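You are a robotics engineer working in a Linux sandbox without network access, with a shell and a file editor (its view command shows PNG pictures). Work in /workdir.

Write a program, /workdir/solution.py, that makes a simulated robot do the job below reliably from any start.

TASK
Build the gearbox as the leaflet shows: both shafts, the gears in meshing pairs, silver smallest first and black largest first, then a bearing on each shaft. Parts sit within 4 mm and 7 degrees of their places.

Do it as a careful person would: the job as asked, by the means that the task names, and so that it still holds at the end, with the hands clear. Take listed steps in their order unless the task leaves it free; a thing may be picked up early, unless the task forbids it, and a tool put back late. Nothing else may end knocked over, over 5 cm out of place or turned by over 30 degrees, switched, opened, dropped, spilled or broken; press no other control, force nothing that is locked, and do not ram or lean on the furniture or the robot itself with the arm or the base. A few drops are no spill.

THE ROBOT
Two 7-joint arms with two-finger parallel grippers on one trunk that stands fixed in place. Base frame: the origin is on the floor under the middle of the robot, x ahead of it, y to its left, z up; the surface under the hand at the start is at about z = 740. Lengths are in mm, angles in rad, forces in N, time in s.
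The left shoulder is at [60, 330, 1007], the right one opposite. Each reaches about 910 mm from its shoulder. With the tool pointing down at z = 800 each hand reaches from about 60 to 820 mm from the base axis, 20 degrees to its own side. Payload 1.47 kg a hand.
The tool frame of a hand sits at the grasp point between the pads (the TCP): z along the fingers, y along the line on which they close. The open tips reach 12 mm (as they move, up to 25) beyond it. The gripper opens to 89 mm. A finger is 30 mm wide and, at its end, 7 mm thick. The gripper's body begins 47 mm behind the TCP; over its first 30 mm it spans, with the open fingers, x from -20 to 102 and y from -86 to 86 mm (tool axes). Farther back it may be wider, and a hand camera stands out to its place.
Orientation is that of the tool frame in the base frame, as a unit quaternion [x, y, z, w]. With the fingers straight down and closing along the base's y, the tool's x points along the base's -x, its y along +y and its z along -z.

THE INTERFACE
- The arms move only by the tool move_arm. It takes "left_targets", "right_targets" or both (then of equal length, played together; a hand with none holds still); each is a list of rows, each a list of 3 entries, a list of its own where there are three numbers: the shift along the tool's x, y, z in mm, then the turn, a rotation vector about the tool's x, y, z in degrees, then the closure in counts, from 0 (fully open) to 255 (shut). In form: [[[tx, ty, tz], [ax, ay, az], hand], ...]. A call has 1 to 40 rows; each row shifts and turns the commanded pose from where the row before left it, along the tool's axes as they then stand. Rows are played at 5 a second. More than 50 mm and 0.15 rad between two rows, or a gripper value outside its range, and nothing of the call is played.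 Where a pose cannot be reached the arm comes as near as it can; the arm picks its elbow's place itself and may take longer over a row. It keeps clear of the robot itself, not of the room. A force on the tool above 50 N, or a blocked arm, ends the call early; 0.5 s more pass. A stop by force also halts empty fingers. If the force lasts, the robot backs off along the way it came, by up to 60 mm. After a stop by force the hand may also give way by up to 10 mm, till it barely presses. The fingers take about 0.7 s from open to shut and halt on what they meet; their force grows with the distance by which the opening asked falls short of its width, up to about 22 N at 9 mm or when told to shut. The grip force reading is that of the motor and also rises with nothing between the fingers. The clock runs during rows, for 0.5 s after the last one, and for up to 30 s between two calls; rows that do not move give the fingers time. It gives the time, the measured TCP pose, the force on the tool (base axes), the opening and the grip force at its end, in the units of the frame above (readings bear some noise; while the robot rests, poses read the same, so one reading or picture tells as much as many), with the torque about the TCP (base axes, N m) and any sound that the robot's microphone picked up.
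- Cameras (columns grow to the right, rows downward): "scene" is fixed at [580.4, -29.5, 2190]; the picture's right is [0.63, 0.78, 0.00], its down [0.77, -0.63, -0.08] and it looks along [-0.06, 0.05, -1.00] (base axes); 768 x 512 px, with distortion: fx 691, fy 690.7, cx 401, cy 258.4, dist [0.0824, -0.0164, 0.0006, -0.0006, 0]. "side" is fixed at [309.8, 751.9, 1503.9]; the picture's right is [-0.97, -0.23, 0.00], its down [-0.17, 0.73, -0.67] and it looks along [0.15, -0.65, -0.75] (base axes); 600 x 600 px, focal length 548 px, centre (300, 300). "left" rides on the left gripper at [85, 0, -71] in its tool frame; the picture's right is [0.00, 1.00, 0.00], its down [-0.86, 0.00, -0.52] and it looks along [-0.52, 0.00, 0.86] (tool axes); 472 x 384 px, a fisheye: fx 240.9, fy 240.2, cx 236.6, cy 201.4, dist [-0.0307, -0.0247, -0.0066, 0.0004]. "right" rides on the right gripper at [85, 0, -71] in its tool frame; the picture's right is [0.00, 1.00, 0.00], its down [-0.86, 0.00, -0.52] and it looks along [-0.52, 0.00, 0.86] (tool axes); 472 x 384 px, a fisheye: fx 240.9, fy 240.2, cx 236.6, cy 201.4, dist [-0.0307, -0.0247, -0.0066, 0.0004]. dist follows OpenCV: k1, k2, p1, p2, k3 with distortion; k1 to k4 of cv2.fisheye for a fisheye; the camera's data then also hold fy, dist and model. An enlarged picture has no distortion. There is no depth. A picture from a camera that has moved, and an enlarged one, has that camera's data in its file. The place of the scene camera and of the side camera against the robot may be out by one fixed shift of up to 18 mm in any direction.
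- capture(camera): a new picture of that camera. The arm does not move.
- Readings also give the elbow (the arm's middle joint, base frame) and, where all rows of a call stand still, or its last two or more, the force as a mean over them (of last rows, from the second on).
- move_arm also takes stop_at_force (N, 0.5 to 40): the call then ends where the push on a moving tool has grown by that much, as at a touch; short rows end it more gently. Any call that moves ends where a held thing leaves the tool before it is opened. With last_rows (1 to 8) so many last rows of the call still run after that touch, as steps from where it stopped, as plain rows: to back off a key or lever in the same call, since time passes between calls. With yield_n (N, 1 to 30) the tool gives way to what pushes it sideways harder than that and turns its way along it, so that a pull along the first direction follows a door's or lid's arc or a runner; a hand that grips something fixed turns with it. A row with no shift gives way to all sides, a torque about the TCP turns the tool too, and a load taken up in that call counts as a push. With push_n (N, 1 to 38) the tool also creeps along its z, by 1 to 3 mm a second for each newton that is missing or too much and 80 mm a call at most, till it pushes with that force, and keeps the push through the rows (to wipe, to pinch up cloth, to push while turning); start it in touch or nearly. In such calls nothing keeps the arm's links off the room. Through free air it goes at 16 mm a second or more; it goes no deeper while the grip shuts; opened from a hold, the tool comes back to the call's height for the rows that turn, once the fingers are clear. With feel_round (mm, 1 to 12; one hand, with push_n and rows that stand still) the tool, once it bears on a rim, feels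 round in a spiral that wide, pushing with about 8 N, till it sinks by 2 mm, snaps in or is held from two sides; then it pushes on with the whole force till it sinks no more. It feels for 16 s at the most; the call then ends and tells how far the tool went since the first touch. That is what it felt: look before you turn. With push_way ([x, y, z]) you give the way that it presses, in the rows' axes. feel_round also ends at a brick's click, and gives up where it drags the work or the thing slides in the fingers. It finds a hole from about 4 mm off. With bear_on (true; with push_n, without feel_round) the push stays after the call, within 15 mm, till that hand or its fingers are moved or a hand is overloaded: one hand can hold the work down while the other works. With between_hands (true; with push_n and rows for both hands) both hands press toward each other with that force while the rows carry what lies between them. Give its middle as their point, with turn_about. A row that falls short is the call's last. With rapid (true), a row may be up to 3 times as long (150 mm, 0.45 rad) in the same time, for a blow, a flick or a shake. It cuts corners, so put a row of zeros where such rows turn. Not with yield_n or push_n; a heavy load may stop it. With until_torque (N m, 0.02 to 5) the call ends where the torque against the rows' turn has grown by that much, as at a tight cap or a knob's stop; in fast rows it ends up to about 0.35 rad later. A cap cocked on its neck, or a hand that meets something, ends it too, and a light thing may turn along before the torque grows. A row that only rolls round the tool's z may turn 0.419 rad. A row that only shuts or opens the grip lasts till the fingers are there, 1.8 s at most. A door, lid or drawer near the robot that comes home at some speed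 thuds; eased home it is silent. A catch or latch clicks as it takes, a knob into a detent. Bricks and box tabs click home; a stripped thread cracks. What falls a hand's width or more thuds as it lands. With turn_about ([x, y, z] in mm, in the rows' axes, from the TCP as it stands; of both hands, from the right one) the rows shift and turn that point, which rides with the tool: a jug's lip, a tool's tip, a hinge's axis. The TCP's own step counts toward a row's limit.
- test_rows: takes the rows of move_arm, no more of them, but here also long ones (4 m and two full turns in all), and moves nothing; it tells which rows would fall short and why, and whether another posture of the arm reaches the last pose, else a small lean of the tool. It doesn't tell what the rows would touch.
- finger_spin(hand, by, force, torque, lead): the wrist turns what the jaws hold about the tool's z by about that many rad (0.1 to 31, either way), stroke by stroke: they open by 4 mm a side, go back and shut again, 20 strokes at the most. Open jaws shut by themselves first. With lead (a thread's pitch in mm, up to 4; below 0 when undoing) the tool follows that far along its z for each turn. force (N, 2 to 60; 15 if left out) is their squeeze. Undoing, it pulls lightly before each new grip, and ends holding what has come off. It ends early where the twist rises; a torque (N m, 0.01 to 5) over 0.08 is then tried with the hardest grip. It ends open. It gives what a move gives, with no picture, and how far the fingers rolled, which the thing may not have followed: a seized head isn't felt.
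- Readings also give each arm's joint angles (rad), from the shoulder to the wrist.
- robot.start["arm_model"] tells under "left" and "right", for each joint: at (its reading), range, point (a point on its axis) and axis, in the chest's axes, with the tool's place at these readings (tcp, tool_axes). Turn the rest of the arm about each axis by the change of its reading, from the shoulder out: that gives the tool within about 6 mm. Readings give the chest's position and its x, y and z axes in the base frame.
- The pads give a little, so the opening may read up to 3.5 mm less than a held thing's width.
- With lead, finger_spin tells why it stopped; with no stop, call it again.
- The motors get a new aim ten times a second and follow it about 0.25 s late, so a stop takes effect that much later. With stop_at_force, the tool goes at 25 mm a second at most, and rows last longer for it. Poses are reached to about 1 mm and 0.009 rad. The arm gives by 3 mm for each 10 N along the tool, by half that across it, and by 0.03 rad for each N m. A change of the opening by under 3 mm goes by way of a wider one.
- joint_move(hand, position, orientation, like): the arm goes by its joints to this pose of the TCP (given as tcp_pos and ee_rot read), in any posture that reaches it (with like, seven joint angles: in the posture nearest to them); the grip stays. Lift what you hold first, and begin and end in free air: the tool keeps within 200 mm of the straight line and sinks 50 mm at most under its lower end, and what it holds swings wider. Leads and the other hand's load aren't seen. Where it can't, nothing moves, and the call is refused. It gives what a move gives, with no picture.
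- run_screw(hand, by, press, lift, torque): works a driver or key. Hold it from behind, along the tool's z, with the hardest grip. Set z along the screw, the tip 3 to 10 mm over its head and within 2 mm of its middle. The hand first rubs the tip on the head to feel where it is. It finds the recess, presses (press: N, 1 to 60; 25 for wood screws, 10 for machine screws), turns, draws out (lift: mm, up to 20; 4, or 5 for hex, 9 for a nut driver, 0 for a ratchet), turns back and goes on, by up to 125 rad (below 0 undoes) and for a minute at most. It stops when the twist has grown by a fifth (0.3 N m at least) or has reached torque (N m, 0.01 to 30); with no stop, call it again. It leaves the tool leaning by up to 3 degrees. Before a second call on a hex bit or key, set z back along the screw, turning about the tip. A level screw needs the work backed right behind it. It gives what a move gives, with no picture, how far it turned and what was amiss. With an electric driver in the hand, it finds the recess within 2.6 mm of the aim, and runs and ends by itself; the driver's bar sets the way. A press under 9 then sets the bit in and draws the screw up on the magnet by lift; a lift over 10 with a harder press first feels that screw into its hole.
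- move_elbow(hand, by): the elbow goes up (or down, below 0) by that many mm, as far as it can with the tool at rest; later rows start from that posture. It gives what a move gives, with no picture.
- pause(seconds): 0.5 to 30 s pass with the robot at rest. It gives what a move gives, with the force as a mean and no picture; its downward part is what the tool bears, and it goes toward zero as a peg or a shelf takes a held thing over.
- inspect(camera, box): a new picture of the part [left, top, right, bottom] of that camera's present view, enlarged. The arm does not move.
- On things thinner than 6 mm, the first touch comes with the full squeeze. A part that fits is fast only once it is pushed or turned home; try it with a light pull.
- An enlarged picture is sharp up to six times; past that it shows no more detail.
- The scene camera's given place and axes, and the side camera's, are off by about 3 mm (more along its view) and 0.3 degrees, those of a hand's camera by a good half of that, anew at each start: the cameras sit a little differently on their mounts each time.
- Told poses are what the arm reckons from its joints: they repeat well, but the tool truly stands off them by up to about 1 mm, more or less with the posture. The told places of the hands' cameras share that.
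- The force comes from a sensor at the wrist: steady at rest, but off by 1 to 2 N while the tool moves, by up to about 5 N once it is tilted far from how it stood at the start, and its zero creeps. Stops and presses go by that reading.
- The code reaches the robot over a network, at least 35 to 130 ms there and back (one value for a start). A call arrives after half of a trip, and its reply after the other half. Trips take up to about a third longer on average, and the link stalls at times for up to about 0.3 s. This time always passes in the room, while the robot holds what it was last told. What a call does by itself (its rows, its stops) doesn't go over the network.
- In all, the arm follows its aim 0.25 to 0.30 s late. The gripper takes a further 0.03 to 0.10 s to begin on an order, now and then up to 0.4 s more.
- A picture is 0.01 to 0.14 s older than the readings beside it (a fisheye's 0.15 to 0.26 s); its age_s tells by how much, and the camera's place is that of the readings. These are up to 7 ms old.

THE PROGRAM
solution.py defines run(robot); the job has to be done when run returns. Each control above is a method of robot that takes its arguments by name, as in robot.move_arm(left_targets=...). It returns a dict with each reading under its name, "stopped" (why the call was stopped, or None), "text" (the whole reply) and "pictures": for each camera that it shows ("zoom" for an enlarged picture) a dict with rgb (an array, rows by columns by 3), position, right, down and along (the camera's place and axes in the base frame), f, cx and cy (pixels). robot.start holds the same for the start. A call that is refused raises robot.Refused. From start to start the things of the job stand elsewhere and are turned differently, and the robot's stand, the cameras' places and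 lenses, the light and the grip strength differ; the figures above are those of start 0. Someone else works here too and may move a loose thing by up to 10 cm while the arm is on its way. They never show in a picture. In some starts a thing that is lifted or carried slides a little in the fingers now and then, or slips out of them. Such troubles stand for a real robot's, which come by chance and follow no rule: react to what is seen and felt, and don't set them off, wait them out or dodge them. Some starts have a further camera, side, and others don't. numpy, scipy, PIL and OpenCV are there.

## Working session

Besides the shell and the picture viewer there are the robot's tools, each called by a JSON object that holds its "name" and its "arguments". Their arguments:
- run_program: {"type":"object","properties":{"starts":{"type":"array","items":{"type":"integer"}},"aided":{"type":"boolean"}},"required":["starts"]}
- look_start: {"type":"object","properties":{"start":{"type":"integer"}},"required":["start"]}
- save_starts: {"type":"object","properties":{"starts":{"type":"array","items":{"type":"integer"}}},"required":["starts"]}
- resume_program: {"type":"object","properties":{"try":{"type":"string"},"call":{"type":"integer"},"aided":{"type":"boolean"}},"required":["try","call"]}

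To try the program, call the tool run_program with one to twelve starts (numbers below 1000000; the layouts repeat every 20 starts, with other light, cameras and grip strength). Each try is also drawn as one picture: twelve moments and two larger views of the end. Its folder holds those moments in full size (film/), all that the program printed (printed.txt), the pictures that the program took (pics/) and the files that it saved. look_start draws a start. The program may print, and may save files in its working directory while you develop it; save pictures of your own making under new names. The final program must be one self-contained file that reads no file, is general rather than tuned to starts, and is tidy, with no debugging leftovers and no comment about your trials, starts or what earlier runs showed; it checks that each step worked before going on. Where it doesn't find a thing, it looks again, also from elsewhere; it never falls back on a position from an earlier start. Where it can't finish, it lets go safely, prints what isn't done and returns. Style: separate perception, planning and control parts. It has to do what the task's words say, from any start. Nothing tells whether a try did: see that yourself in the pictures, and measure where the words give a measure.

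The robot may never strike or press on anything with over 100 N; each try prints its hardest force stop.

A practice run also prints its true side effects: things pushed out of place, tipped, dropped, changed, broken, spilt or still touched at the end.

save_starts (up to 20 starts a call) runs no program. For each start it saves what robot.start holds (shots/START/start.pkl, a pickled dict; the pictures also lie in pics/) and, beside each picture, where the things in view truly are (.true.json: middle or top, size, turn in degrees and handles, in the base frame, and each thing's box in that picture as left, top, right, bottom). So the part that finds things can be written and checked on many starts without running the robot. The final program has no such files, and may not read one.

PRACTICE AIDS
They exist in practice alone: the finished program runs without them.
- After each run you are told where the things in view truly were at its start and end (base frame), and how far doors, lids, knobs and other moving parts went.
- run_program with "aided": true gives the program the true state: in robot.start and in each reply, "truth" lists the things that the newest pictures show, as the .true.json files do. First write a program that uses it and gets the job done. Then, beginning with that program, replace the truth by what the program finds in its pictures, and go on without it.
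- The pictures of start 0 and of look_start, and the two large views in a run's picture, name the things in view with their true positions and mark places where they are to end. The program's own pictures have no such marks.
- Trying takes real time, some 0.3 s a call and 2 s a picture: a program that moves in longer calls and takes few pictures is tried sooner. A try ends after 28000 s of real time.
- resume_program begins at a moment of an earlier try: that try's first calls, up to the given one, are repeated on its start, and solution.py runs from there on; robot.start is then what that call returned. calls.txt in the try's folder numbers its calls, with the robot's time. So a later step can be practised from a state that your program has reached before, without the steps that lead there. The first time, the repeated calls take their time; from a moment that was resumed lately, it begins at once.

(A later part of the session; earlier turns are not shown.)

```bash
cd /workdir && cat src/g_job.py
```

```text
AREA = (np.array([160.0, -700.0]), np.array([820.0, 700.0]))
LOOK_Z = 905.0
SEARCH_Z = 1010.0
FARTHEST_LOOK = 810.0
SEARCH_RADIUS = 62.0
SLANTING = 45.0
SURE = 0.33
LIKELY = 0.26
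ATTEMPTS = 14
GRIP_ATTEMPTS = 5
PROBES = [(0.0, 0.0), (0.0, 0.0), (2.5, 0.0), (-2.5, 0.0), (1.2, 2.2), (-1.2, -2.2), (-1.2, 2.2), (1.2, -2.2),
          (5.0, 0.0), (-5.0, 0.0)]


class Job:
    """Carries out the leaflet's steps, looking before and after each."""

    def __init__(self, robot):
        self.robot, self.bench = robot, Bench()
        self.arms = [Arm(robot, "left"), Arm(robot, "right")]
        self.scene_shift, self.first_tones = None, None
        self.step, self.tried, self.unreached, self.eluded = STEPS[0], [], [], []

    # ---- The arms ----

    def park_arms(self, but=None):
        for arm in self.arms:
            if arm is not but and not arm.parked:
                arm.park(self.bench.obstacles())

    def take_arm(self, arm):
        """Makes this the one arm that works over the bench."""
        self.park_arms(but=arm)
        self.arm = arm
        if arm.mount is None:
            self.calibrate_camera()

    def hover(self, place, z, unlike=(), aside=0.0):
        """Brings the camera over a place, if possible to a pose unlike the given ones."""
        arm, obstacles = self.arm, self.bench.obstacles()
        if arm.load is None:
            arm.set_opening(FULL_OPENING)
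        hovers = shunning(plan_hovers(at_height(place, z), obstacles, aside, arm.shoulder), unlike, 15.0)
        arm.travel(arm.choose(hovers, obstacles, wrist_limit=2.6), obstacles)
        arm.raise_elbow()

    def arms_for(self, place):
        """The arms that get to a place, the one that best takes a part from there to its seat first."""
        def cost(arm):
            ends = place, self.step.place_in(self.bench.case)
            failures = sum(failed is arm and flat_distance(where, end) < 40.0
                           for failed, where in self.unreached for end in ends)
            strain = sum(arm.strain(Pose(end, DOWN)) for end in ends)
            return 25.0 * failures + strain + 1.6 * arm.parked - 0.01 * arm.sign * place[1]

        return sorted((arm for arm in self.arms if flat_distance(place, arm.shoulder) < FARTHEST_LOOK), key=cost)

    def hover_with_either_arm(self, place, z, aside=0.0):
        """Returns whether an arm got there."""
        for arm in self.arms_for(place):
            self.take_arm(arm)
            try:
                self.hover(place, z, self.tried, aside)
                return True
            except OutOfReach:
                self.unreached.append((arm, place))
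        return False

    def calibrate_camera(self):
        """Finds how the working hand's camera sits, from views of the case at three turns of the wrist."""
        arm, middle, views, poses = self.arm, self.bench.case.apply([-20.0, 0.0, 0.0]), [], []
        while len(views) < 3:
            self.hover(middle, LOOK_Z + 25.0, poses)
            views.append(arm.look_wide())
            poses.append(arm.aim)
        result = calibrate(views, middle[:2], self.bench.bare_seats())
        if result is None:
            raise Setback(f"the {arm.side} hand's camera did not make out the case")
        arm.mount, self.bench.case = result

    # ---- Finding things ----

    def scene_views(self):
        """The scene camera's whole picture, and enlarged tiles of the working area."""
        whole = View(self.robot.capture(camera="scene")["pictures"]["scene"])
        area = whole.project(Map([], *AREA, BOARD_Z, 20.0).points.reshape(-1, 3))
        views, size = [whole], np.rint(whole.size * 0.375)
        for corner in [np.rint((whole.size - size) * [x, y]) for x in (0.0, 0.5, 1.0) for y in (0.0, 0.5, 1.0)]:
            if np.all((area > corner + 20) & (area < corner + size - 20), axis=1).sum() > 20:
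                box = [int(value) for value in (*corner, *(corner + size))]
                views.append(View(self.robot.inspect(camera="scene", box=box)["pictures"]["zoom"]))
        return views

    def survey(self):
        """Looks over the whole bench with the arms out of the way. Returns what has changed since the first look."""
        self.park_arms()
        views, bench, reach = self.scene_views(), self.bench, (AREA[0], AREA[1] + [200.0, 0.0])
        case = find_case(views, *AREA, bench.bare_seats())
        if self.scene_shift is None:
            if case is None:
                raise Setback("the case is not to be seen")
            bench.case, bench.leaflet = case, find_leaflet(views[0], *reach)
            self.take_arm(min(self.arms, key=lambda arm: arm.strain(Pose(case.place, DOWN))))
            self.scene_shift = bench.case.place - case.place
        elif case and flat_distance(case.place + self.scene_shift, bench.case.place) > 12.0:
            bench.case = Pose(at_height(case.place + self.scene_shift, SEAT_Z), case.axes)
        for view in views:
            view.camera = view.camera.moved(self.scene_shift)
        bench.leaflet = find_leaflet(views[0], *reach) or bench.leaflet
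        chart = Map(views, *AREA, BOARD_Z + 10.0)
        if self.first_tones is None:
            self.first_tones = chart.tones
        changes = [Sighting(None, Pose(point), 1.0 + score) for point, score in find_changes(self.first_tones, chart, 8)
                   if not bench.on_leaflet(views[0], point)]
        bench.loose = self.parts_on(chart, 30) + changes
        return changes

    def parts_on(self, chart, count):
        """What the most striking spots on a map are."""
        bench, parts = self.bench, []
        spots = [spot for spot in find_spots(chart, 4 * count) if not bench.belongs_to_fixtures(spot[1], spot[0])]
        for point, view, ringed, salience in spots[:count]:
            floors = bench.floors(view.slide(point, SEAT_Z + 10.0))
            part = identify(view, point, bench.wanted(), floors, 3.5 if ringed > 0.45 else 9.0)
            if part.score >= SURE and not bench.is_fitted(part):
                parts.append(settled(view, part, floors))
            elif salience > 0.6 and floors[0] == TABLE_Z:
                parts.append(Sighting(None, Pose(point), 0.3 * salience))
        return distinct(parts)

    def examine(self, lead, kind):
        """Looks for a part at a lead, from close above. Returns the part and the picture if it lies just there."""
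        bench, place, radius = self.bench, lead.middle, 45.0 + 0.8 * kind.extent
        if not self.hover_with_either_arm(place, max(LOOK_Z, place[2] + 120.0)):
            bench.loose.remove(lead)
            return None
        view = self.arm.look_at(place, radius)
        parts = self.parts_on(Map([view], place - radius, place + radius, lead.pose.place[2] + 6.0, 0.7), 3)
        again = see_again(view, lead, 8.0) if lead.kind else None
        if again and again.score >= SURE and not bench.is_fitted(again):
            parts.append(settled(view, again, bench.floors(again.middle)))
        parts = [replace(part, close_up=True) for part in distinct(parts) if part.kind]
        bench.note(parts, place, 25.0)
        for part in parts:
            if part.kind is kind and flat_distance(part.middle, place) < 25.0:
                awkward = bench.in_case(part.middle) or part.pose.tilt > 0.6
                return awkward and self.search_closely(kind, part.middle) or (part, view)
        self.tried.append(self.arm.aim)
        return None

    def examine_leads(self, kind, doubtful):
        """Yields what comes of a look at each sighting of the part, and at so many doubtful leads."""
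        for looks in range(doubtful + 4):
            for lead in [lead for lead in self.bench.leads(kind) if lead.kind is kind or looks < doubtful][:1]:
                yield self.examine(lead, kind)

    def search_closely(self, kind, place, sides=4):
        """Looks at a place from several sides for a part in any attitude. Returns it and a picture, if it is there."""
        bench, z, views, poses = self.bench, max(LOOK_Z + 10.0, place[2] + 110.0), [], []
        if not self.hover_with_either_arm(place, z, SLANTING):
            return None
        while len(views) < sides:
            if views:
                self.hover(place, z, poses, SLANTING)
            views.append(self.arm.look_at(place, SEARCH_RADIUS + 0.7 * kind.extent))
            poses.append(self.arm.aim)
        heights = bench.floors(place)[0] + 5.0, max(place[2], RIM_Z if bench.in_case(place, 50.0) else BOARD_Z) + 45.0
        parts = []
        for view in views:
            guesses = [guess for guess in hunt(view, kind, place, SEARCH_RADIUS, heights) if not bench.is_fitted(guess)]
            parts += [triangulate(views, view, guess) for guess in guesses[:20]]
        parts = [part for part in parts
                 if part.score >= kind.proof and bench.could_lie(part) and not self.given_up(part)]
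        if not parts:
            self.tried.append(poses[0])
            return None
        part = max(parts, key=lambda part: part.score)
        bench.note([part], part.middle, 25.0)
        return part, max(views, key=lambda view: edge_score(view, kind, part.pose))

    def look_around(self, place):
        """Searches the bench about a place with a hand's camera."""
        if self.hover_with_either_arm(place, SEARCH_Z):
            quarters = [at_height(place, BOARD_Z) + [x, y, 0.0] for x in (-70, 70) for y in (-70, 70)]
            views = [self.arm.look_at(quarter, 95.0) for quarter in quarters]
            self.bench.note(self.parts_on(Map(views, place - 150.0, place + 150.0, BOARD_Z + 10.0), 10), place, 120.0)

    def searches(self, kind):
        """Ever wider searches for a part. Yields what comes of each close look."""
        bench = self.bench
        expected = [lead.middle for lead in bench.leads(kind) if lead.kind is kind][:1]
        yield from self.examine_leads(kind, 0 if expected else 4)
        for place in expected:
            self.look_around(place)
            yield from self.examine_leads(kind, 0)
            hollows = sorted(bench.hollows(), key=lambda hollow: flat_distance(hollow, place))
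            for spot in [place] * (not bench.in_case(place)) + hollows * bool(bench.in_case(place, 40.0)):
                yield self.search_closely(kind, spot)
        changes = self.survey()
        yield from self.examine_leads(kind, 5)
        for change in changes:
            if not any(part.kind and part.coincides(change) for part in bench.loose):
                yield self.search_closely(kind, change.middle)
        for hollow in bench.hollows():
            yield self.search_closely(kind, hollow, 8)
        yield from self.examine_leads(kind, 10)
        places = [np.array([x, y, BOARD_Z]) for x in (330.0, 580.0) for y in np.arange(-500.0, 501.0, 250.0)]
        for place in sorted(places, key=lambda place: flat_distance(place, (expected + [bench.case.place])[0])):
            self.look_around(place)
            yield from self.examine_leads(kind, 1)

    def given_up(self, part):
        """Whether what is seen at this place keeps eluding the fingers."""
        return sum(map(part.coincides, self.eluded)) >= GRIP_ATTEMPTS

    def find(self, kind):
        """The part as seen from close above, and the picture of it."""
        for part, view in filter(None, self.searches(kind)):
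            if not self.given_up(part):
                return part, view
            self.bench.note([], part.middle, 10.0)
        raise Failure(f"the {kind.name} is nowhere to be found where the fingers can take it")

    def find_case_again(self):
        bench, view = self.bench, self.arm.look_wide()
        edges = case_edges(bench.bare_seats())
        case, share = refine([(view, edges)], bench.case, [2.0, 2.0, 0.5, 0.0, 0.0, 0.01], (3, 2, 1.5, 1.5))
        if share < 0.4:
            case = find_case([view], bench.case.place - 220.0, bench.case.place + 220.0, bench.bare_seats())
        if case is None:
            raise Setback("the case is not where it was")
        bench.case = Pose(at_height(case.place, SEAT_Z), case.axes)

    # ---- Handling ----

    def approach(self, part, view):
        """Brings the open fingers to just short of a part. Returns the grasp and the part as last seen."""
        arm, bench, kind = self.arm, self.bench, part.kind
        floors, obstacles = bench.floors(part.middle), bench.obstacles(but=part)
        floor = floor_under(part, floors)
        roughness = open_ground(view, part.middle, 45.0 + 0.6 * kind.extent, floor, part)

        def in_front(grasp):
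            return mismatch(arm.aim, grasp.moved(-APPROACH * grasp.axis)) < 12.0

        for looks in range(4):
            grasps = plan_grasps(part, floor, obstacles, None if bench.in_case(part.middle) else roughness)
            if not grasps:
                raise Cramped(f"the fingers have no room at the {kind.name}")
            grasps = shunning(with_fitting(grasps, part, self.step, bench, arm.strain), self.tried, 12.0)
            grasps = [(cost - 5.0 * in_front(pose), pose) for cost, pose in grasps]
            grasp = arm.choose(grasps, bench.obstacles(), APPROACH)
            arm.set_opening(grasp.width + grasp.room)
            if looks and in_front(grasp):
                return grasp, part
            arm.travel(grasp.moved(-APPROACH * grasp.axis), bench.obstacles())
            if part.fallen:
                return grasp, part
            view = arm.look_at_part(kind, part.pose)
            part = settled(view, see_again(view, part, 6.0), floors)
            if part.score < SURE:
                break
        self.tried.append(grasp)
        raise Setback(f"the {kind.name} does not lie as it was seen")

    def pick(self, part, view):
        arm, bench, kind = self.arm, self.bench, part.kind
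        try:
            grasp, seen = self.approach(part, view)
        except OutOfReach:
            self.unreached.append((arm, part.middle))
            raise
        self.tried += [grasp, grasp * Pose(np.zeros(3), yawed(np.pi))]
        left = APPROACH
        for force in (5.0, 7.0, 7.0):
            if left > 30.0:
                legs = (left - 8.0, 4.0), (16.0, 5.0), (0.0, 3.0)
                left = arm.feel_to(*[(grasp.moved(-back * grasp.axis), stride) for back, stride in legs], force=force)
        if left > 3.0:
            raise Cramped(f"the fingers met something on the way to the {kind.name}")
        if arm.reading["stopped"]:
            arm.move_to(arm.aim.moved(-1.5 * grasp.axis))
        arm.grip(kind, grasp.width)
        del self.tried[-2:], self.eluded[-1]
        arm.held = between_pads(arm.pose.inverse() * seen.pose)
        bench.note([], part.middle, 10.0)
        if isinstance(kind, Shaft) and abs(seen.pose.place[2] - HOLDER_Z) < 1.0:
            bench.holders.append(seen.pose.place)
        if seen.fallen:
            arm.feel_to((arm.aim.moved(12.0 * way_out(seen, bench)), 3.0), force=10.0)
        arm.move_to(arm.aim.moved(30.0 * UP))

    def shove(self, part):
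        """Moves a lying part into the open under the tips of the shut fingers: a wheel slides, a shaft rolls."""
        arm, bench, obstacles = self.arm, self.bench, self.bench.obstacles(but=part)
        floor = floor_under(part, bench.floors(part.middle))
        roughness = open_ground(arm.look_at(part.middle, 100.0), part.middle, 85.0, floor, part)
        shift = plan_shove(part, floor, obstacles, None if bench.in_case(part.middle) else roughness)
        press = arm.choose(plan_presses(part, shift, obstacles), bench.obstacles())
        arm.set_opening(0.0)
        arm.travel(press.moved(30.0 * UP), bench.obstacles())
        for share, force in part.kind.strokes:
            arm.feel_to((press.moved(UP), 3.0), force=4.0)
            arm.wipe(share * shift, force)
            arm.move([arm.aim.moved(10.0 * UP), press.moved(10.0 * UP)])
        bench.note([replace(part, pose=part.pose.moved(shift))], part.middle, 10.0)

    def measure_held(self):
        arm, kind = self.arm, self.arm.load
        view = arm.look_at_part(kind, arm.pose * arm.held, kind.most_slide)
        part = see_held(view, arm.pose, kind, arm.held)
        if part.score >= LIKELY:
            arm.held = arm.pose.inverse() * (tooth_phase(view, part) if kind in BLACK_GEARS else part.pose)

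    def bring_over(self, step):
        """Carries the held part to above its place. Returns the tool's pose for letting go."""
        arm, obstacles = self.arm, self.bench.obstacles()
        fits = plan_fits(step, arm.held, self.bench, Relief(self.bench.case.place, obstacles))
        if not fits:
            raise Setback(f"the {step.kind.name} has to be laid down and gripped anew")
        goal = arm.choose(fits, obstacles)
        rise = max(entry_depth(step, goal * arm.held) + step.kind.most_slide + 6.0, LOOK_Z - goal.place[2])
        arm.travel(goal.moved(rise * UP), obstacles)
        return goal

    def push_home(self, step, goal):
        """Lowers the held part onto its shaft or into its seat. Returns whether it is far enough in to be let go."""
        arm, kind, depth = self.arm, step.kind, entry_depth(step, goal * self.arm.held)
        if arm.feel_to((goal.moved((depth + 5.0) * UP), 5.0), force=6.0) > 2.5:
            return False
        arm.anchor(arm.held.apply(kind.ends[0]))
        legs = [(depth + 2.0, 2.0), (depth - 6.0, 2.0), (min(13.0, depth - 6.0), 5.0), (0.0, 2.5)]
        left = arm.feel_to(*[(goal.moved(rise * UP), stride) for rise, stride in legs], force=8.0)

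        def on_teeth():
            return kind in BLACK_GEARS and left > 3.0 and (arm.aim * arm.held).place[2] < step.z + FACE_WIDTH + 3.0

        for _ in range(2):
            if 3.0 < left < depth - (5.0 if isinstance(kind, Shaft) else 12.0) and not on_teeth():
                left = arm.feel_to((goal, 2.0), force=15.0)
        for share in (0.3, -0.3, 0.5):
            if on_teeth():
                turned = goal.swung((goal * arm.held).place, share * 2 * np.pi / kind.teeth * UP)
                arm.move(sweep(arm.aim, arm.aim.moved(3.0 * UP)) + [turned.moved((left + 3.0) * UP)])
                left = arm.feel_to((turned, 2.0), force=8.0)
        return depth - left >= 12.0

    def fit(self, step):
        """Puts the held part in its place and lets go. After a miss it measures again and aims a little aside."""
        arm = self.arm
        for x, y in PROBES:
            if self.bring_over(step).tilt < 0.45:
                self.find_case_again()
            self.measure_held()
            goal = self.bring_over(step)
            if self.push_home(step, goal.moved(yawed(lean_and_yaw(goal)[1]) @ [x, y, 0.0])):
                arm.release(TIGHT_ROOM)
                arm.move_to(Pose(at_height(arm.aim.place, max(LOOK_Z, step.z + 95.0)), arm.aim.axes))
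                return
        raise Setback(f"the {step.kind.name} did not go into its place")

    def check(self, step):
        """Looks at the step's seat from above. Notes the part as built, or as loose if it sits too high."""
        arm, bench, kind = self.arm, self.bench, step.kind
        self.hover(step.place_in(bench.case), max(LOOK_Z, step.z + 95.0), self.tried)
        self.find_case_again()
        place = step.place_in(bench.case)
        view = arm.look_at_part(kind, Pose(place + 14.0 * UP), 14.0)
        part = see_fitted(view, step, bench.case)
        if part.score >= LIKELY and np.linalg.norm(part.pose.place - place) < 3.5:
            bench.built[step] = tooth_phase(view, part) if kind in SILVER_GEARS else part.pose
            bench.note([], place, 10.0)
            return True
        if part.score >= LIKELY:
            bench.note([replace(part, score=1.5)], place, 10.0)
        self.tried.append(arm.aim)
        return False

    def set_down(self):
        """Lays the held part on a free spot of the bench and lets go."""
        arm, bench, kind, obstacles = self.arm, self.bench, self.arm.load, self.bench.obstacles()
        area = at_height(bench.case.place + [-20.0, 230.0 * arm.sign, 0.0], BOARD_Z + 2.0)
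        self.hover(area, SEARCH_Z)
        roughness = open_ground(arm.look_at(area, 130.0), area, 130.0, BOARD_Z)
        patch = grid((-42, 42), (0, 42), 0.0, 3.0)
        spot = min(grid((-80, 80), (0, 80), 0.0, 10.0) + area,
                   key=lambda spot: roughness(spot + patch) + 0.5 / max(1.0, room_around(spot[None], obstacles) - 45.0))
        goal = arm.choose(plan_set_downs(kind, arm.held, spot, obstacles), obstacles)
        arm.travel(goal.moved((kind.most_slide + 20.0) * UP), obstacles)
        arm.feel_to((goal.moved(-3.0 * UP), 3.0), force=4.0)
        bench.loose.append(Sighting(kind, Pose(spot), 1.0))
        arm.release(GRASP_ROOM)

    def free_hand(self):
        arm = self.arm
        if arm.load:
            self.set_down()
        elif arm.closure == SHUT:
            arm.release(TIGHT_ROOM)
        arm.withdraw(LOOK_Z)

    # ---- The steps ----

    def recover(self, step, setback):
        """Frees the hand. A part that got away is looked for in its place, if that is near, and then under the hand."""
        bench, place = self.bench, self.arm.aim.place
        if isinstance(setback, OutOfReach) and self.arm.load:
            self.unreached.append((self.arm, step.place_in(bench.case)))
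        self.free_hand()
        if isinstance(setback, Lost) and not (bench.in_case(place, 40.0) and self.check(step)):
            bench.loose.append(Sighting(step.kind, Pose(at_height(place, bench.floors(place)[0] + 7.0)), 1.0))

    def fetch_and_fit(self, step, last_setback):
        part, view = self.find(step.kind)
        if np.linalg.norm(part.pose.place - step.place_in(self.bench.case)) < 7.0 and self.check(step):
            return
        stuck = isinstance(last_setback, Cramped) and any(map(part.coincides, self.eluded))
        self.eluded.append(part)
        if stuck and askew(step.kind, part.pose) < 0.15:
            self.shove(part)
            raise Setback(f"the {step.kind.name} had to be moved into the open")
        self.pick(part, view)
        self.fit(step)
        if not self.check(step):
            raise Lost(f"the {step.kind.name} does not sit in its place")

    def carry_out(self, step):
        self.step, self.tried, self.unreached, self.eluded, setback = step, [], [], [], None
        for _ in range(ATTEMPTS):
            try:
                if setback:
                    self.recover(step, setback)
                if step not in self.bench.built:
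                    self.fetch_and_fit(step, setback)
                return
            except (Setback, self.robot.Refused) as trouble:
                print(f"{step}: {trouble}")
                setback = trouble
        raise Failure(f"the {step.kind.name} could not be fitted")

    def build(self):
        for step in STEPS:
            self.carry_out(step)


def run(robot):
    job = Job(robot)
    for stage in (job.build, job.free_hand, job.park_arms):
        try:
            stage()
        except Exception as trouble:
            print(f"Stopped: {trouble}")
    missing = [str(step) for step in STEPS if step not in job.bench.built]
    print("Not done: " + ", ".join(missing) if missing else "The gearbox is built.")
```

{"name": "run_program", "arguments": {"starts": [106,107,108,110,111,112]}}

```text
start 106: the program ran to its end; ended at 665 s after 394 calls; force stops 0; side effects: none; picture: runs/034_start106/film.png
truly, at the start (base frame, mm): crankcase half middle [425.0, -50.0, 768.0], turned -94.0 degrees; main shaft middle [478.0, 237.0, 805.0], turned -90.0 degrees; smallest silver gear middle [261.0, -34.0, 747.0], turned -175.0 degrees; small silver gear middle [438.0, 334.0, 747.0], turned -88.0 degrees; large silver gear middle [280.0, 99.0, 752.0], turned -131.0 degrees; largest silver gear middle [286.0, 323.0, 747.0], turned 177.0 degrees; ball bearing middle [533.0, 137.0, 750.0], turned 98.0 degrees; lay shaft middle [472.0, -364.0, 800.0], turned -93.0 degrees; largest black gear middle [396.0, -416.0, 751.0], turned 50.0 degrees; large black gear middle [271.0, -134.0, 747.0], turned -53.0 degrees; small black gear middle [309.0, -236.0, 756.0], turned -135.0 degrees; smallest black gear middle [280.0, -426.0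, 747.0], turned 138.0 degrees; ball bearing middle [489.0, -241.0, 754.0], turned -26.0 degrees; oily cotton waste middle [667.0, -334.0, 756.0]; main shaft board middle [390.0, 195.0, 755.0], turned -90.0 degrees; pebble middle [512.0, 347.0, 742.0], turned -40.0 degrees
truly, at the end (base frame, mm): crankcase half middle [425.0, -50.0, 768.0], turned -94.0 degrees; main shaft middle [423.0, -72.0, 810.0], turned -11.0 degrees; smallest silver gear middle [423.0, -72.0, 786.0], turned 3.0 degrees; small silver gear middle [423.0, -72.0, 800.0], turned -115.0 degrees; large silver gear middle [423.0, -72.0, 814.0], turned 28.0 degrees; largest silver gear middle [423.0, -71.0, 828.0], turned 157.0 degrees; ball bearing middle [420.0, -111.0, 840.0], turned 175.0 degrees; lay shaft middle [420.0, -112.0, 805.0], turned -97.0 degrees; largest black gear middle [421.0, -112.0, 786.0], turned -127.0 degrees; large black gear middle [420.0, -112.0, 800.0], turned -42.0 degrees; small black gear middle [420.0, -111.0, 814.0], turned 138.0 degrees; smallest black gear middle [420.0, -112.0, 828.0], turned 149.0 degrees; ball bearing middle [423.0, -71.0, 840.0], turned 63.0 degrees; fallen leaf middle [320.0, 530.0, 742.0], turned 153.0 degrees; fallen leaf middle [255.0, 442.0, 742.0], turned -125.0 degrees
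truly, parts that move: choke knob slides from 0 (shut) to 13 (open) mm: 0 at the start, 0 to 0 on the way, 0 at the end; idle screw turns from 0 (shut) to 540 (open) degrees: 180 at the start, 180 to 180 on the way, 180 at the end
The gearbox is built.

start 107: the program ran to its end; ended at 605 s after 358 calls; force stops 0; side effects: none; picture: runs/034_start107/film.png
truly, at the start (base frame, mm): crankcase half middle [397.0, -54.0, 768.0], turned 20.0 degrees; main shaft middle [478.0, 237.0, 805.0], turned -90.0 degrees; smallest silver gear middle [243.0, 153.0, 747.0], turned -83.0 degrees; small silver gear middle [281.0, 355.0, 747.0], turned -167.0 degrees; large silver gear middle [380.0, 286.0, 754.0], turned -50.0 degrees; largest silver gear middle [411.0, 370.0, 747.0], turned -43.0 degrees; ball bearing middle [519.0, 157.0, 754.0], turned -141.0 degrees; lay shaft middle [478.0, -357.0, 800.0], turned -90.0 degrees; largest black gear middle [390.0, -300.0, 756.0], turned 113.0 degrees; large black gear middle [272.0, -255.0, 756.0], turned -22.0 degrees; small black gear middle [400.0, -436.0, 747.0], turned 93.0 degrees; smallest black gear middle [323.0, -427.0, 747.0], turned -5.0 degrees; ball bearing middle [529.0, -202.0, 745.0], turned -111.0 degrees; main shaft board middle [390.0, 195.0, 755.0], turned -90.0 degrees; lay shaft board middle [390.0, -315.0, 755.0], turned -90.0 degrees; gearbox leaflet middle [669.0, 44.0, 873.0], turned -91.0 degrees
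truly, at the end (base frame, mm): crankcase half middle [397.0, -54.0, 768.0], turned 20.0 degrees; main shaft middle [418.0, -46.0, 810.0], turned 103.0 degrees; smallest silver gear middle [418.0, -46.0, 786.0], turned 137.0 degrees; small silver gear middle [418.0, -46.0, 800.0], turned 86.0 degrees; large silver gear middle [418.0, -46.0, 814.0], turned -114.0 degrees; largest silver gear middle [418.0, -46.0, 828.0], turned -102.0 degrees; ball bearing middle [456.0, -32.0, 840.0], turned 27.0 degrees; lay shaft middle [456.0, -32.0, 805.0], turned 16.0 degrees; largest black gear middle [456.0, -32.0, 786.0], turned 110.0 degrees; large black gear middle [456.0, -32.0, 800.0], turned -31.0 degrees; small black gear middle [456.0, -32.0, 814.0], turned 39.0 degrees; smallest black gear middle [455.0, -32.0, 828.0], turned -80.0 degrees; ball bearing middle [418.0, -46.0, 840.0], turned -164.0 degrees; fallen leaf middle [320.0, 530.0, 742.0], turned 153.0 degrees; fallen leaf middle [255.0, 442.0, 742.0], turned -125.0 degrees
The gearbox is built.

start 108: the program ran to its end; ended at 675 s after 392 calls; force stops 0; side effects: none; picture: runs/034_start108/film.png
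truly, at the start (base frame, mm): crankcase half middle [436.0, -174.0, 768.0], turned -100.0 degrees; main shaft middle [528.0, 137.0, 805.0], turned -90.0 degrees; smallest silver gear middle [293.0, -20.0, 747.0], turned -29.0 degrees; small silver gear middle [419.0, 2.0, 753.0], turned -115.0 degrees; large silver gear middle [339.0, 266.0, 747.0], turned 90.0 degrees; largest silver gear middle [498.0, 13.0, 756.0], turned -156.0 degrees; ball bearing middle [566.0, 5.0, 751.0], turned 145.0 degrees; lay shaft middle [528.0, -457.0, 800.0], turned -90.0 degrees; largest black gear middle [417.0, -596.0, 747.0], turned 56.0 degrees; large black gear middle [385.0, -491.0, 756.0], turned 52.0 degrees; small black gear middle [473.0, -467.0, 756.0], turned 93.0 degrees; smallest black gear middle [305.0, -541.0, 747.0], turned -158.0 degrees; ball bearing middle [581.0, -497.0, 750.0], turned -20.0 degrees; main shaft board middle [440.0, 95.0, 755.0], turned -90.0 degrees; lay shaft board middle [440.0, -415.0, 755.0], turned -90.0 degrees; gearbox leaflet middle [752.0, -32.0, 873.0], turned -85.0 degrees
truly, at the end (base frame, mm): crankcase half middle [436.0, -174.0, 768.0], turned -100.0 degrees; main shaft middle [432.0, -196.0, 810.0], turned -40.0 degrees; smallest silver gear middle [432.0, -195.0, 786.0], turned 133.0 degrees; small silver gear middle [432.0, -195.0, 800.0], turned -110.0 degrees; large silver gear middle [432.0, -196.0, 814.0], turned 42.0 degrees; largest silver gear middle [432.0, -195.0, 828.0], turned -13.0 degrees; ball bearing middle [425.0, -235.0, 840.0], turned -50.0 degrees; lay shaft middle [425.0, -235.0, 805.0], turned 124.0 degrees; largest black gear middle [425.0, -235.0, 786.0], turned -146.0 degrees; large black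 gear middle [425.0, -235.0, 800.0], turned -40.0 degrees; small black gear middle [425.0, -235.0, 814.0], turned -57.0 degrees; smallest black gear middle [425.0, -235.0, 828.0], turned -16.0 degrees; ball bearing middle [432.0, -195.0, 840.0], turned 56.0 degrees; fallen leaf middle [370.0, 430.0, 742.0], turned 153.0 degrees; fallen leaf middle [305.0, 342.0, 742.0], turned -125.0 degrees; lay shaft board middle [440.0, -415.0, 755.0], turned -90.0 degrees
truly, parts that move: choke knob slides from 0 (shut) to 13 (open) mm: 0 at the start, 0 to 0 on the way, 0 at the end
large black gear on the lay seat: the large black gear slipped out of the fingers
large black gear on the lay seat: the large black gear slipped out of the fingers
smallest black gear on the lay seat: the smallest black gear slipped out of the fingers
The gearbox is built.

start 110: the program ran to its end; ended at 636 s after 375 calls; force stops 0; side effects: none; picture: runs/034_start110/film.png
truly, at the start (base frame, mm): crankcase half middle [362.0, -87.0, 768.0], turned 33.0 degrees; main shaft middle [478.0, 187.0, 805.0], turned -90.0 degrees; smallest silver gear middle [326.0, 216.0, 756.0], turned 41.0 degrees; small silver gear middle [235.0, 129.0, 747.0], turned -11.0 degrees; large silver gear middle [446.0, 245.0, 750.0], turned -153.0 degrees; largest silver gear middle [469.0, 109.0, 756.0], turned -82.0 degrees; ball bearing middle [549.0, 15.0, 745.0], turned -127.0 degrees; lay shaft middle [478.0, -407.0, 800.0], turned -90.0 degrees; largest black gear middle [306.0, -391.0, 756.0], turned 76.0 degrees; large black gear middle [325.0, -542.0, 747.0], turned 109.0 degrees; small black gear middle [400.0, -270.0, 753.0], turned 129.0 degrees; smallest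 black gear middle [310.0, -309.0, 756.0], turned 43.0 degrees; ball bearing middle [562.0, -275.0, 745.0], turned -40.0 degrees; gearbox leaflet middle [693.0, 26.0, 873.0], turned -90.0 degrees; main shaft board middle [390.0, 145.0, 755.0], turned -90.0 degrees; lay shaft board middle [390.0, -365.0, 755.0], turned -90.0 degrees
truly, at the end (base frame, mm): crankcase half middle [362.0, -87.0, 768.0], turned 33.0 degrees; main shaft middle [381.0, -75.0, 810.0], turned 39.0 degrees; smallest silver gear middle [381.0, -75.0, 786.0], turned -8.0 degrees; small silver gear middle [381.0, -75.0, 800.0], turned -150.0 degrees; large silver gear middle [380.0, -75.0, 814.0], turned 166.0 degrees; largest silver gear middle [381.0, -75.0, 828.0], turned -120.0 degrees; ball bearing middle [414.0, -54.0, 840.0], turned 120.0 degrees; lay shaft middle [414.0, -54.0, 805.0], turned -122.0 degrees; largest black gear middle [414.0, -53.0, 786.0], turned 66.0 degrees; large black gear middle [414.0, -54.0, 800.0], turned 87.0 degrees; small black gear middle [414.0, -54.0, 814.0], turned -105.0 degrees; smallest black gear middle [414.0, -53.0, 828.0], turned -10.0 degrees; ball bearing middle [381.0, -75.0, 840.0], turned 84.0 degrees; fallen leaf middle [320.0, 480.0, 742.0], turned 153.0 degrees; fallen leaf middle [255.0, 392.0, 742.0], turned -125.0 degrees; lay shaft board middle [389.0, -365.0, 755.0], turned -90.0 degrees
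truly, parts that move: choke knob slides from 0 (shut) to 13 (open) mm: 0 at the start, 0 to 0 on the way, 0 at the end
small black gear on the lay seat: the small black gear does not lie as it was seen
The gearbox is built.

start 111: the program ran to its end; ended at 766 s after 439 calls; force stops 0; side effects: none; picture: runs/034_start111/film.png
truly, at the start (base frame, mm): crankcase half middle [569.0, -148.0, 768.0], turned -81.0 degrees; main shaft middle [578.0, 137.0, 805.0], turned -90.0 degrees; smallest silver gear middle [526.0, 273.0, 747.0], turned -90.0 degrees; small silver gear middle [467.0, 185.0, 754.0], turned 123.0 degrees; large silver gear middle [423.0, -208.0, 747.0], turned 7.0 degrees; largest silver gear middle [382.0, 131.0, 756.0], turned -128.0 degrees; ball bearing middle [628.0, 108.0, 751.0], turned -42.0 degrees; lay shaft middle [583.0, -449.0, 800.0], turned -94.0 degrees; largest black gear middle [407.0, -340.0, 756.0], turned -44.0 degrees; large black gear middle [366.0, -118.0, 747.0], turned -23.0 degrees; small black gear middle [498.0, -551.0, 747.0], turned -172.0 degrees; smallest black gear middle [546.0, -401.0, 756.0], turned -1.0 degrees; ball bearing middle [584.0, -533.0, 745.0], turned -16.0 degrees; main shaft board middle [490.0, 95.0, 755.0], turned -90.0 degrees; lay shaft board middle [498.0, -402.0, 755.0], turned -94.0 degrees; fallen leaf middle [355.0, 342.0, 742.0], turned -125.0 degrees
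truly, at the end (base frame, mm): crankcase half middle [569.0, -148.0, 768.0], turned -81.0 degrees; main shaft middle [572.0, -170.0, 810.0], turned 103.0 degrees; smallest silver gear middle [572.0, -170.0, 786.0], turned -76.0 degrees; small silver gear middle [572.0, -170.0, 800.0], turned 130.0 degrees; large silver gear middle [572.0, -170.0, 814.0], turned -158.0 degrees; largest silver gear middle [572.0, -170.0, 828.0], turned -42.0 degrees; ball bearing middle [571.0, -170.0, 840.0], turned -80.0 degrees; lay shaft middle [578.0, -210.0, 805.0], turned 107.0 degrees; largest black gear middle [578.0, -210.0, 786.0], turned -123.0 degrees; large black gear middle [578.0, -210.0, 800.0], turned -19.0 degrees; small black gear middle [578.0, -209.0, 814.0], turned 23.0 degrees; smallest black gear middle [578.0, -210.0, 828.0], turned -179.0 degrees; ball bearing middle [578.0, -210.0, 840.0], turned -70.0 degrees; fallen leaf middle [420.0, 430.0, 742.0], turned 153.0 degrees; fallen leaf middle [355.0, 342.0, 742.0], turned -125.0 degrees
truly, parts that move: choke knob slides from 0 (shut) to 13 (open) mm: 0 at the start, 0 to 0 on the way, 0 at the end
smallest silver gear on the main seat: the fingers closed to 0 mm, not on the smallest silver gear
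smallest silver gear on the main seat: the smallest silver gear does not sit in its place
large black gear on the lay seat: the large black gear slipped out of the fingers
ball bearing on the main seat: the ball bearing slipped out of the fingers
The gearbox is built.

start 112: the program ran to its end; ended at 1200 s after 602 calls; force stops 0; side effects: none; picture: runs/034_start112/film.png
truly, at the start (base frame, mm): crankcase half middle [510.0, -60.0, 768.0], turned -90.0 degrees; main shaft middle [578.0, 237.0, 805.0], turned -90.0 degrees; smallest silver gear middle [371.0, 150.0, 756.0], turned -115.0 degrees; small silver gear middle [354.0, -42.0, 747.0], turned 89.0 degrees; large silver gear middle [473.0, 167.0, 756.0], turned -148.0 degrees; largest silver gear middle [497.0, 356.0, 747.0], turned -71.0 degrees; ball bearing middle [632.0, 26.0, 745.0], turned -73.0 degrees; lay shaft middle [578.0, -357.0, 800.0], turned -90.0 degrees; largest black gear middle [511.0, -349.0, 756.0], turned 61.0 degrees; large black gear middle [379.0, -169.0, 747.0], turned -48.0 degrees; small black gear middle [513.0, -461.0, 747.0], turned 120.0 degrees; smallest black gear middle [336.0, -323.0, 747.0], turned -176.0 degrees; ball bearing middle [661.0, -234.0, 745.0], turned -111.0 degrees; lay shaft board middle [490.0, -315.0, 755.0], turned -90.0 degrees; main shaft board middle [490.0, 195.0, 755.0], turned -90.0 degrees
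truly, at the end (base frame, mm): crankcase half middle [510.0, -60.0, 768.0], turned -90.0 degrees; main shaft middle [510.0, -82.0, 810.0], turned -22.0 degrees; smallest silver gear middle [510.0, -82.0, 786.0], turned -36.0 degrees; small silver gear middle [510.0, -83.0, 800.0], turned -111.0 degrees; large silver gear middle [473.0, 167.0, 756.0], turned -148.0 degrees; largest silver gear middle [497.0, 356.0, 747.0], turned -71.0 degrees; ball bearing middle [632.0, 26.0, 745.0], turned -73.0 degrees; lay shaft middle [510.0, -122.0, 805.0], turned -170.0 degrees; largest black gear middle [510.0, -122.0, 786.0], turned -50.0 degrees; large black gear middle [773.0, -215.0, 747.0], turned 153.0 degrees; small black gear middle [513.0, -461.0, 747.0], turned 120.0 degrees; smallest black gear middle [336.0, -323.0, 747.0], turned -176.0 degrees; ball bearing middle [661.0, -234.0, 745.0], turned -111.0 degrees; fallen leaf middle [420.0, 530.0, 742.0], turned 153.0 degrees; fallen leaf middle [355.0, 442.0, 742.0], turned -125.0 degrees
truly, parts that move: choke knob slides from 0 (shut) to 13 (open) mm: 0 at the start, 0 to 0 on the way, 0 at the end
large black gear on the lay seat: the large black gear has to be laid down and gripped anew
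large black gear on the lay seat: the fingers have no room at the large black gear
large black gear on the lay seat: no fitting pose is in the right arm's reach
large black gear on the lay seat: the fingers have no room at the large black gear
large black gear on the lay seat: no fitting pose is in the right arm's reach
large black gear on the lay seat: the fingers have no room at the large black gear
Stopped: the large black gear is nowhere to be found where the fingers can take it
Not done: large black gear on the lay seat, large silver gear on the main seat, small black gear on the lay seat, largest silver gear on the main seat, smallest black gear on the lay seat, ball bearing on the main seat, ball bearing on the lay seat
```

View /workdir/runs/034_start112/film.png

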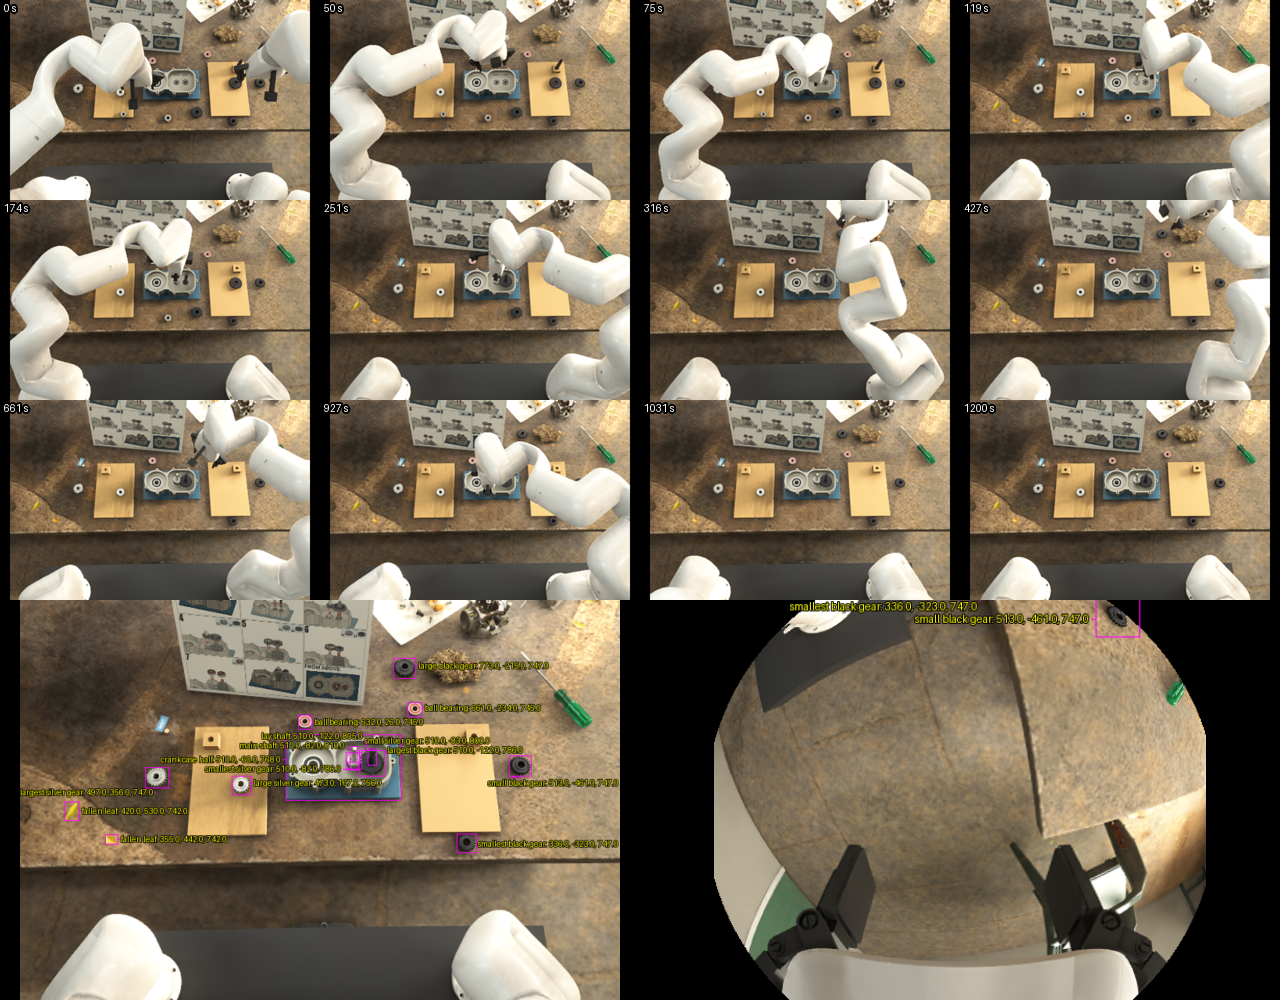

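```bash
cd /workdir; ls runs/034_start112; ls runs/034_start112/pics | wc -l; sed -n 150,260p runs/034_start112/calls.txt | cut -c1-200; cat dev/p.py
```

```text
calls.txt
film
film.png
pics
printed.txt
solution.py
390
150 245.2 s test_rows
151 250.6 s move_arm
152 250.7 s capture
153 250.8 s inspect
154 251.0 s test_rows
155 252.3 s move_arm
156 253.5 s move_arm
157 258.7 s move_arm
158 259.7 s move_arm
159 261.3 s move_arm
160 261.5 s test_rows
161 262.9 s move_arm
162 262.9 s capture
163 263.0 s inspect
164 263.3 s test_rows
165 265.3 s move_arm
166 265.3 s inspect
167 270.9 s test_rows
168 273.9 s move_arm
169 273.9 s inspect
170 277.4 s test_rows
171 281.4 s move_arm
172 283.1 s move_arm
173 284.6 s move_arm
174 284.7 s test_rows
175 288.9 s move_arm
176 289.0 s capture
177 289.3 s inspect
178 289.8 s test_rows
179 292.8 s move_arm
180 292.8 s inspect
181 293.0 s test_rows
182 296.0 s move_arm
183 298.8 s move_arm
184 299.8 s move_arm
185 301.8 s move_arm
186 302.0 s test_rows
187 304.4 s move_arm
188 304.4 s inspect
189 311.1 s test_rows
190 312.4 s move_arm
191 312.5 s inspect
192 315.5 s inspect
193 316.2 s test_rows
194 316.3 s test_rows
195 316.4 s test_rows
196 316.6 s test_rows
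197 318.0 s move_arm
198 318.0 s inspect
199 325.0 s test_rows
200 326.4 s move_arm
201 327.7 s move_elbow
202 327.8 s inspect
203 330.3 s inspect
204 330.9 s test_rows
205 330.9 s test_rows
206 331.0 s test_rows
207 331.2 s test_rows
208 332.6 s move_arm
209 332.6 s inspect
210 339.7 s test_rows
211 341.1 s move_arm
212 341.2 s inspect
213 344.5 s test_rows
214 347.5 s move_arm
215 347.5 s inspect
216 348.4 s test_rows
217 351.2 s move_arm
218 351.2 s inspect
219 351.3 s inspect
220 351.4 s inspect
221 351.4 s inspect
222 359.9 s test_rows
223 361.9 s move_arm
224 361.9 s inspect
225 362.2 s test_rows
226 365.6 s move_arm
227 365.6 s inspect
228 365.9 s test_rows
229 373.5 s move_arm
230 373.6 s inspect
231 373.8 s test_rows
232 379.9 s move_arm
233 379.9 s inspect
234 397.5 s test_rows
235 401.9 s move_arm
236 403.3 s move_arm
237 404.6 s joint_move
238 404.6 s capture
239 404.7 s inspect
240 404.8 s inspect
241 404.9 s inspect
242 404.9 s inspect
243 405.0 s inspect
244 405.0 s inspect
245 405.1 s inspect
246 405.2 s inspect
247 405.2 s inspect
248 422.9 s test_rows
249 427.5 s move_arm
250 427.5 s inspect
251 429.0 s test_rows
252 431.4 s move_arm
253 431.4 s inspect
254 432.1 s test_rows
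255 438.9 s move_arm
256 440.3 s move_elbow
257 440.4 s inspect
258 444.4 s test_rows
259 447.2 s move_arm
260 447.2 s inspect
exec(open('/workdir/dev/lib.py').read())
run=sys.argv[1]; ims=[]
for n in sys.argv[2:]:
    f=glob.glob(f'/workdir/runs/{run}/pics/{int(n):03d}_*.png')[0]; p=pload(f); im=p['rgb'].copy()
    cv2.putText(im,n,(5,20),0,0.6,(255,255,0),2); ims.append(im); print(n,np.round(p['position']),np.round(p['along'],2))
S=float(os.environ.get('S',0.75))
sheet([cv2.resize(i,None,fx=S,fy=S,interpolation=cv2.INTER_AREA) for i in ims],min(len(ims),int(os.environ.get('C',5))))
```

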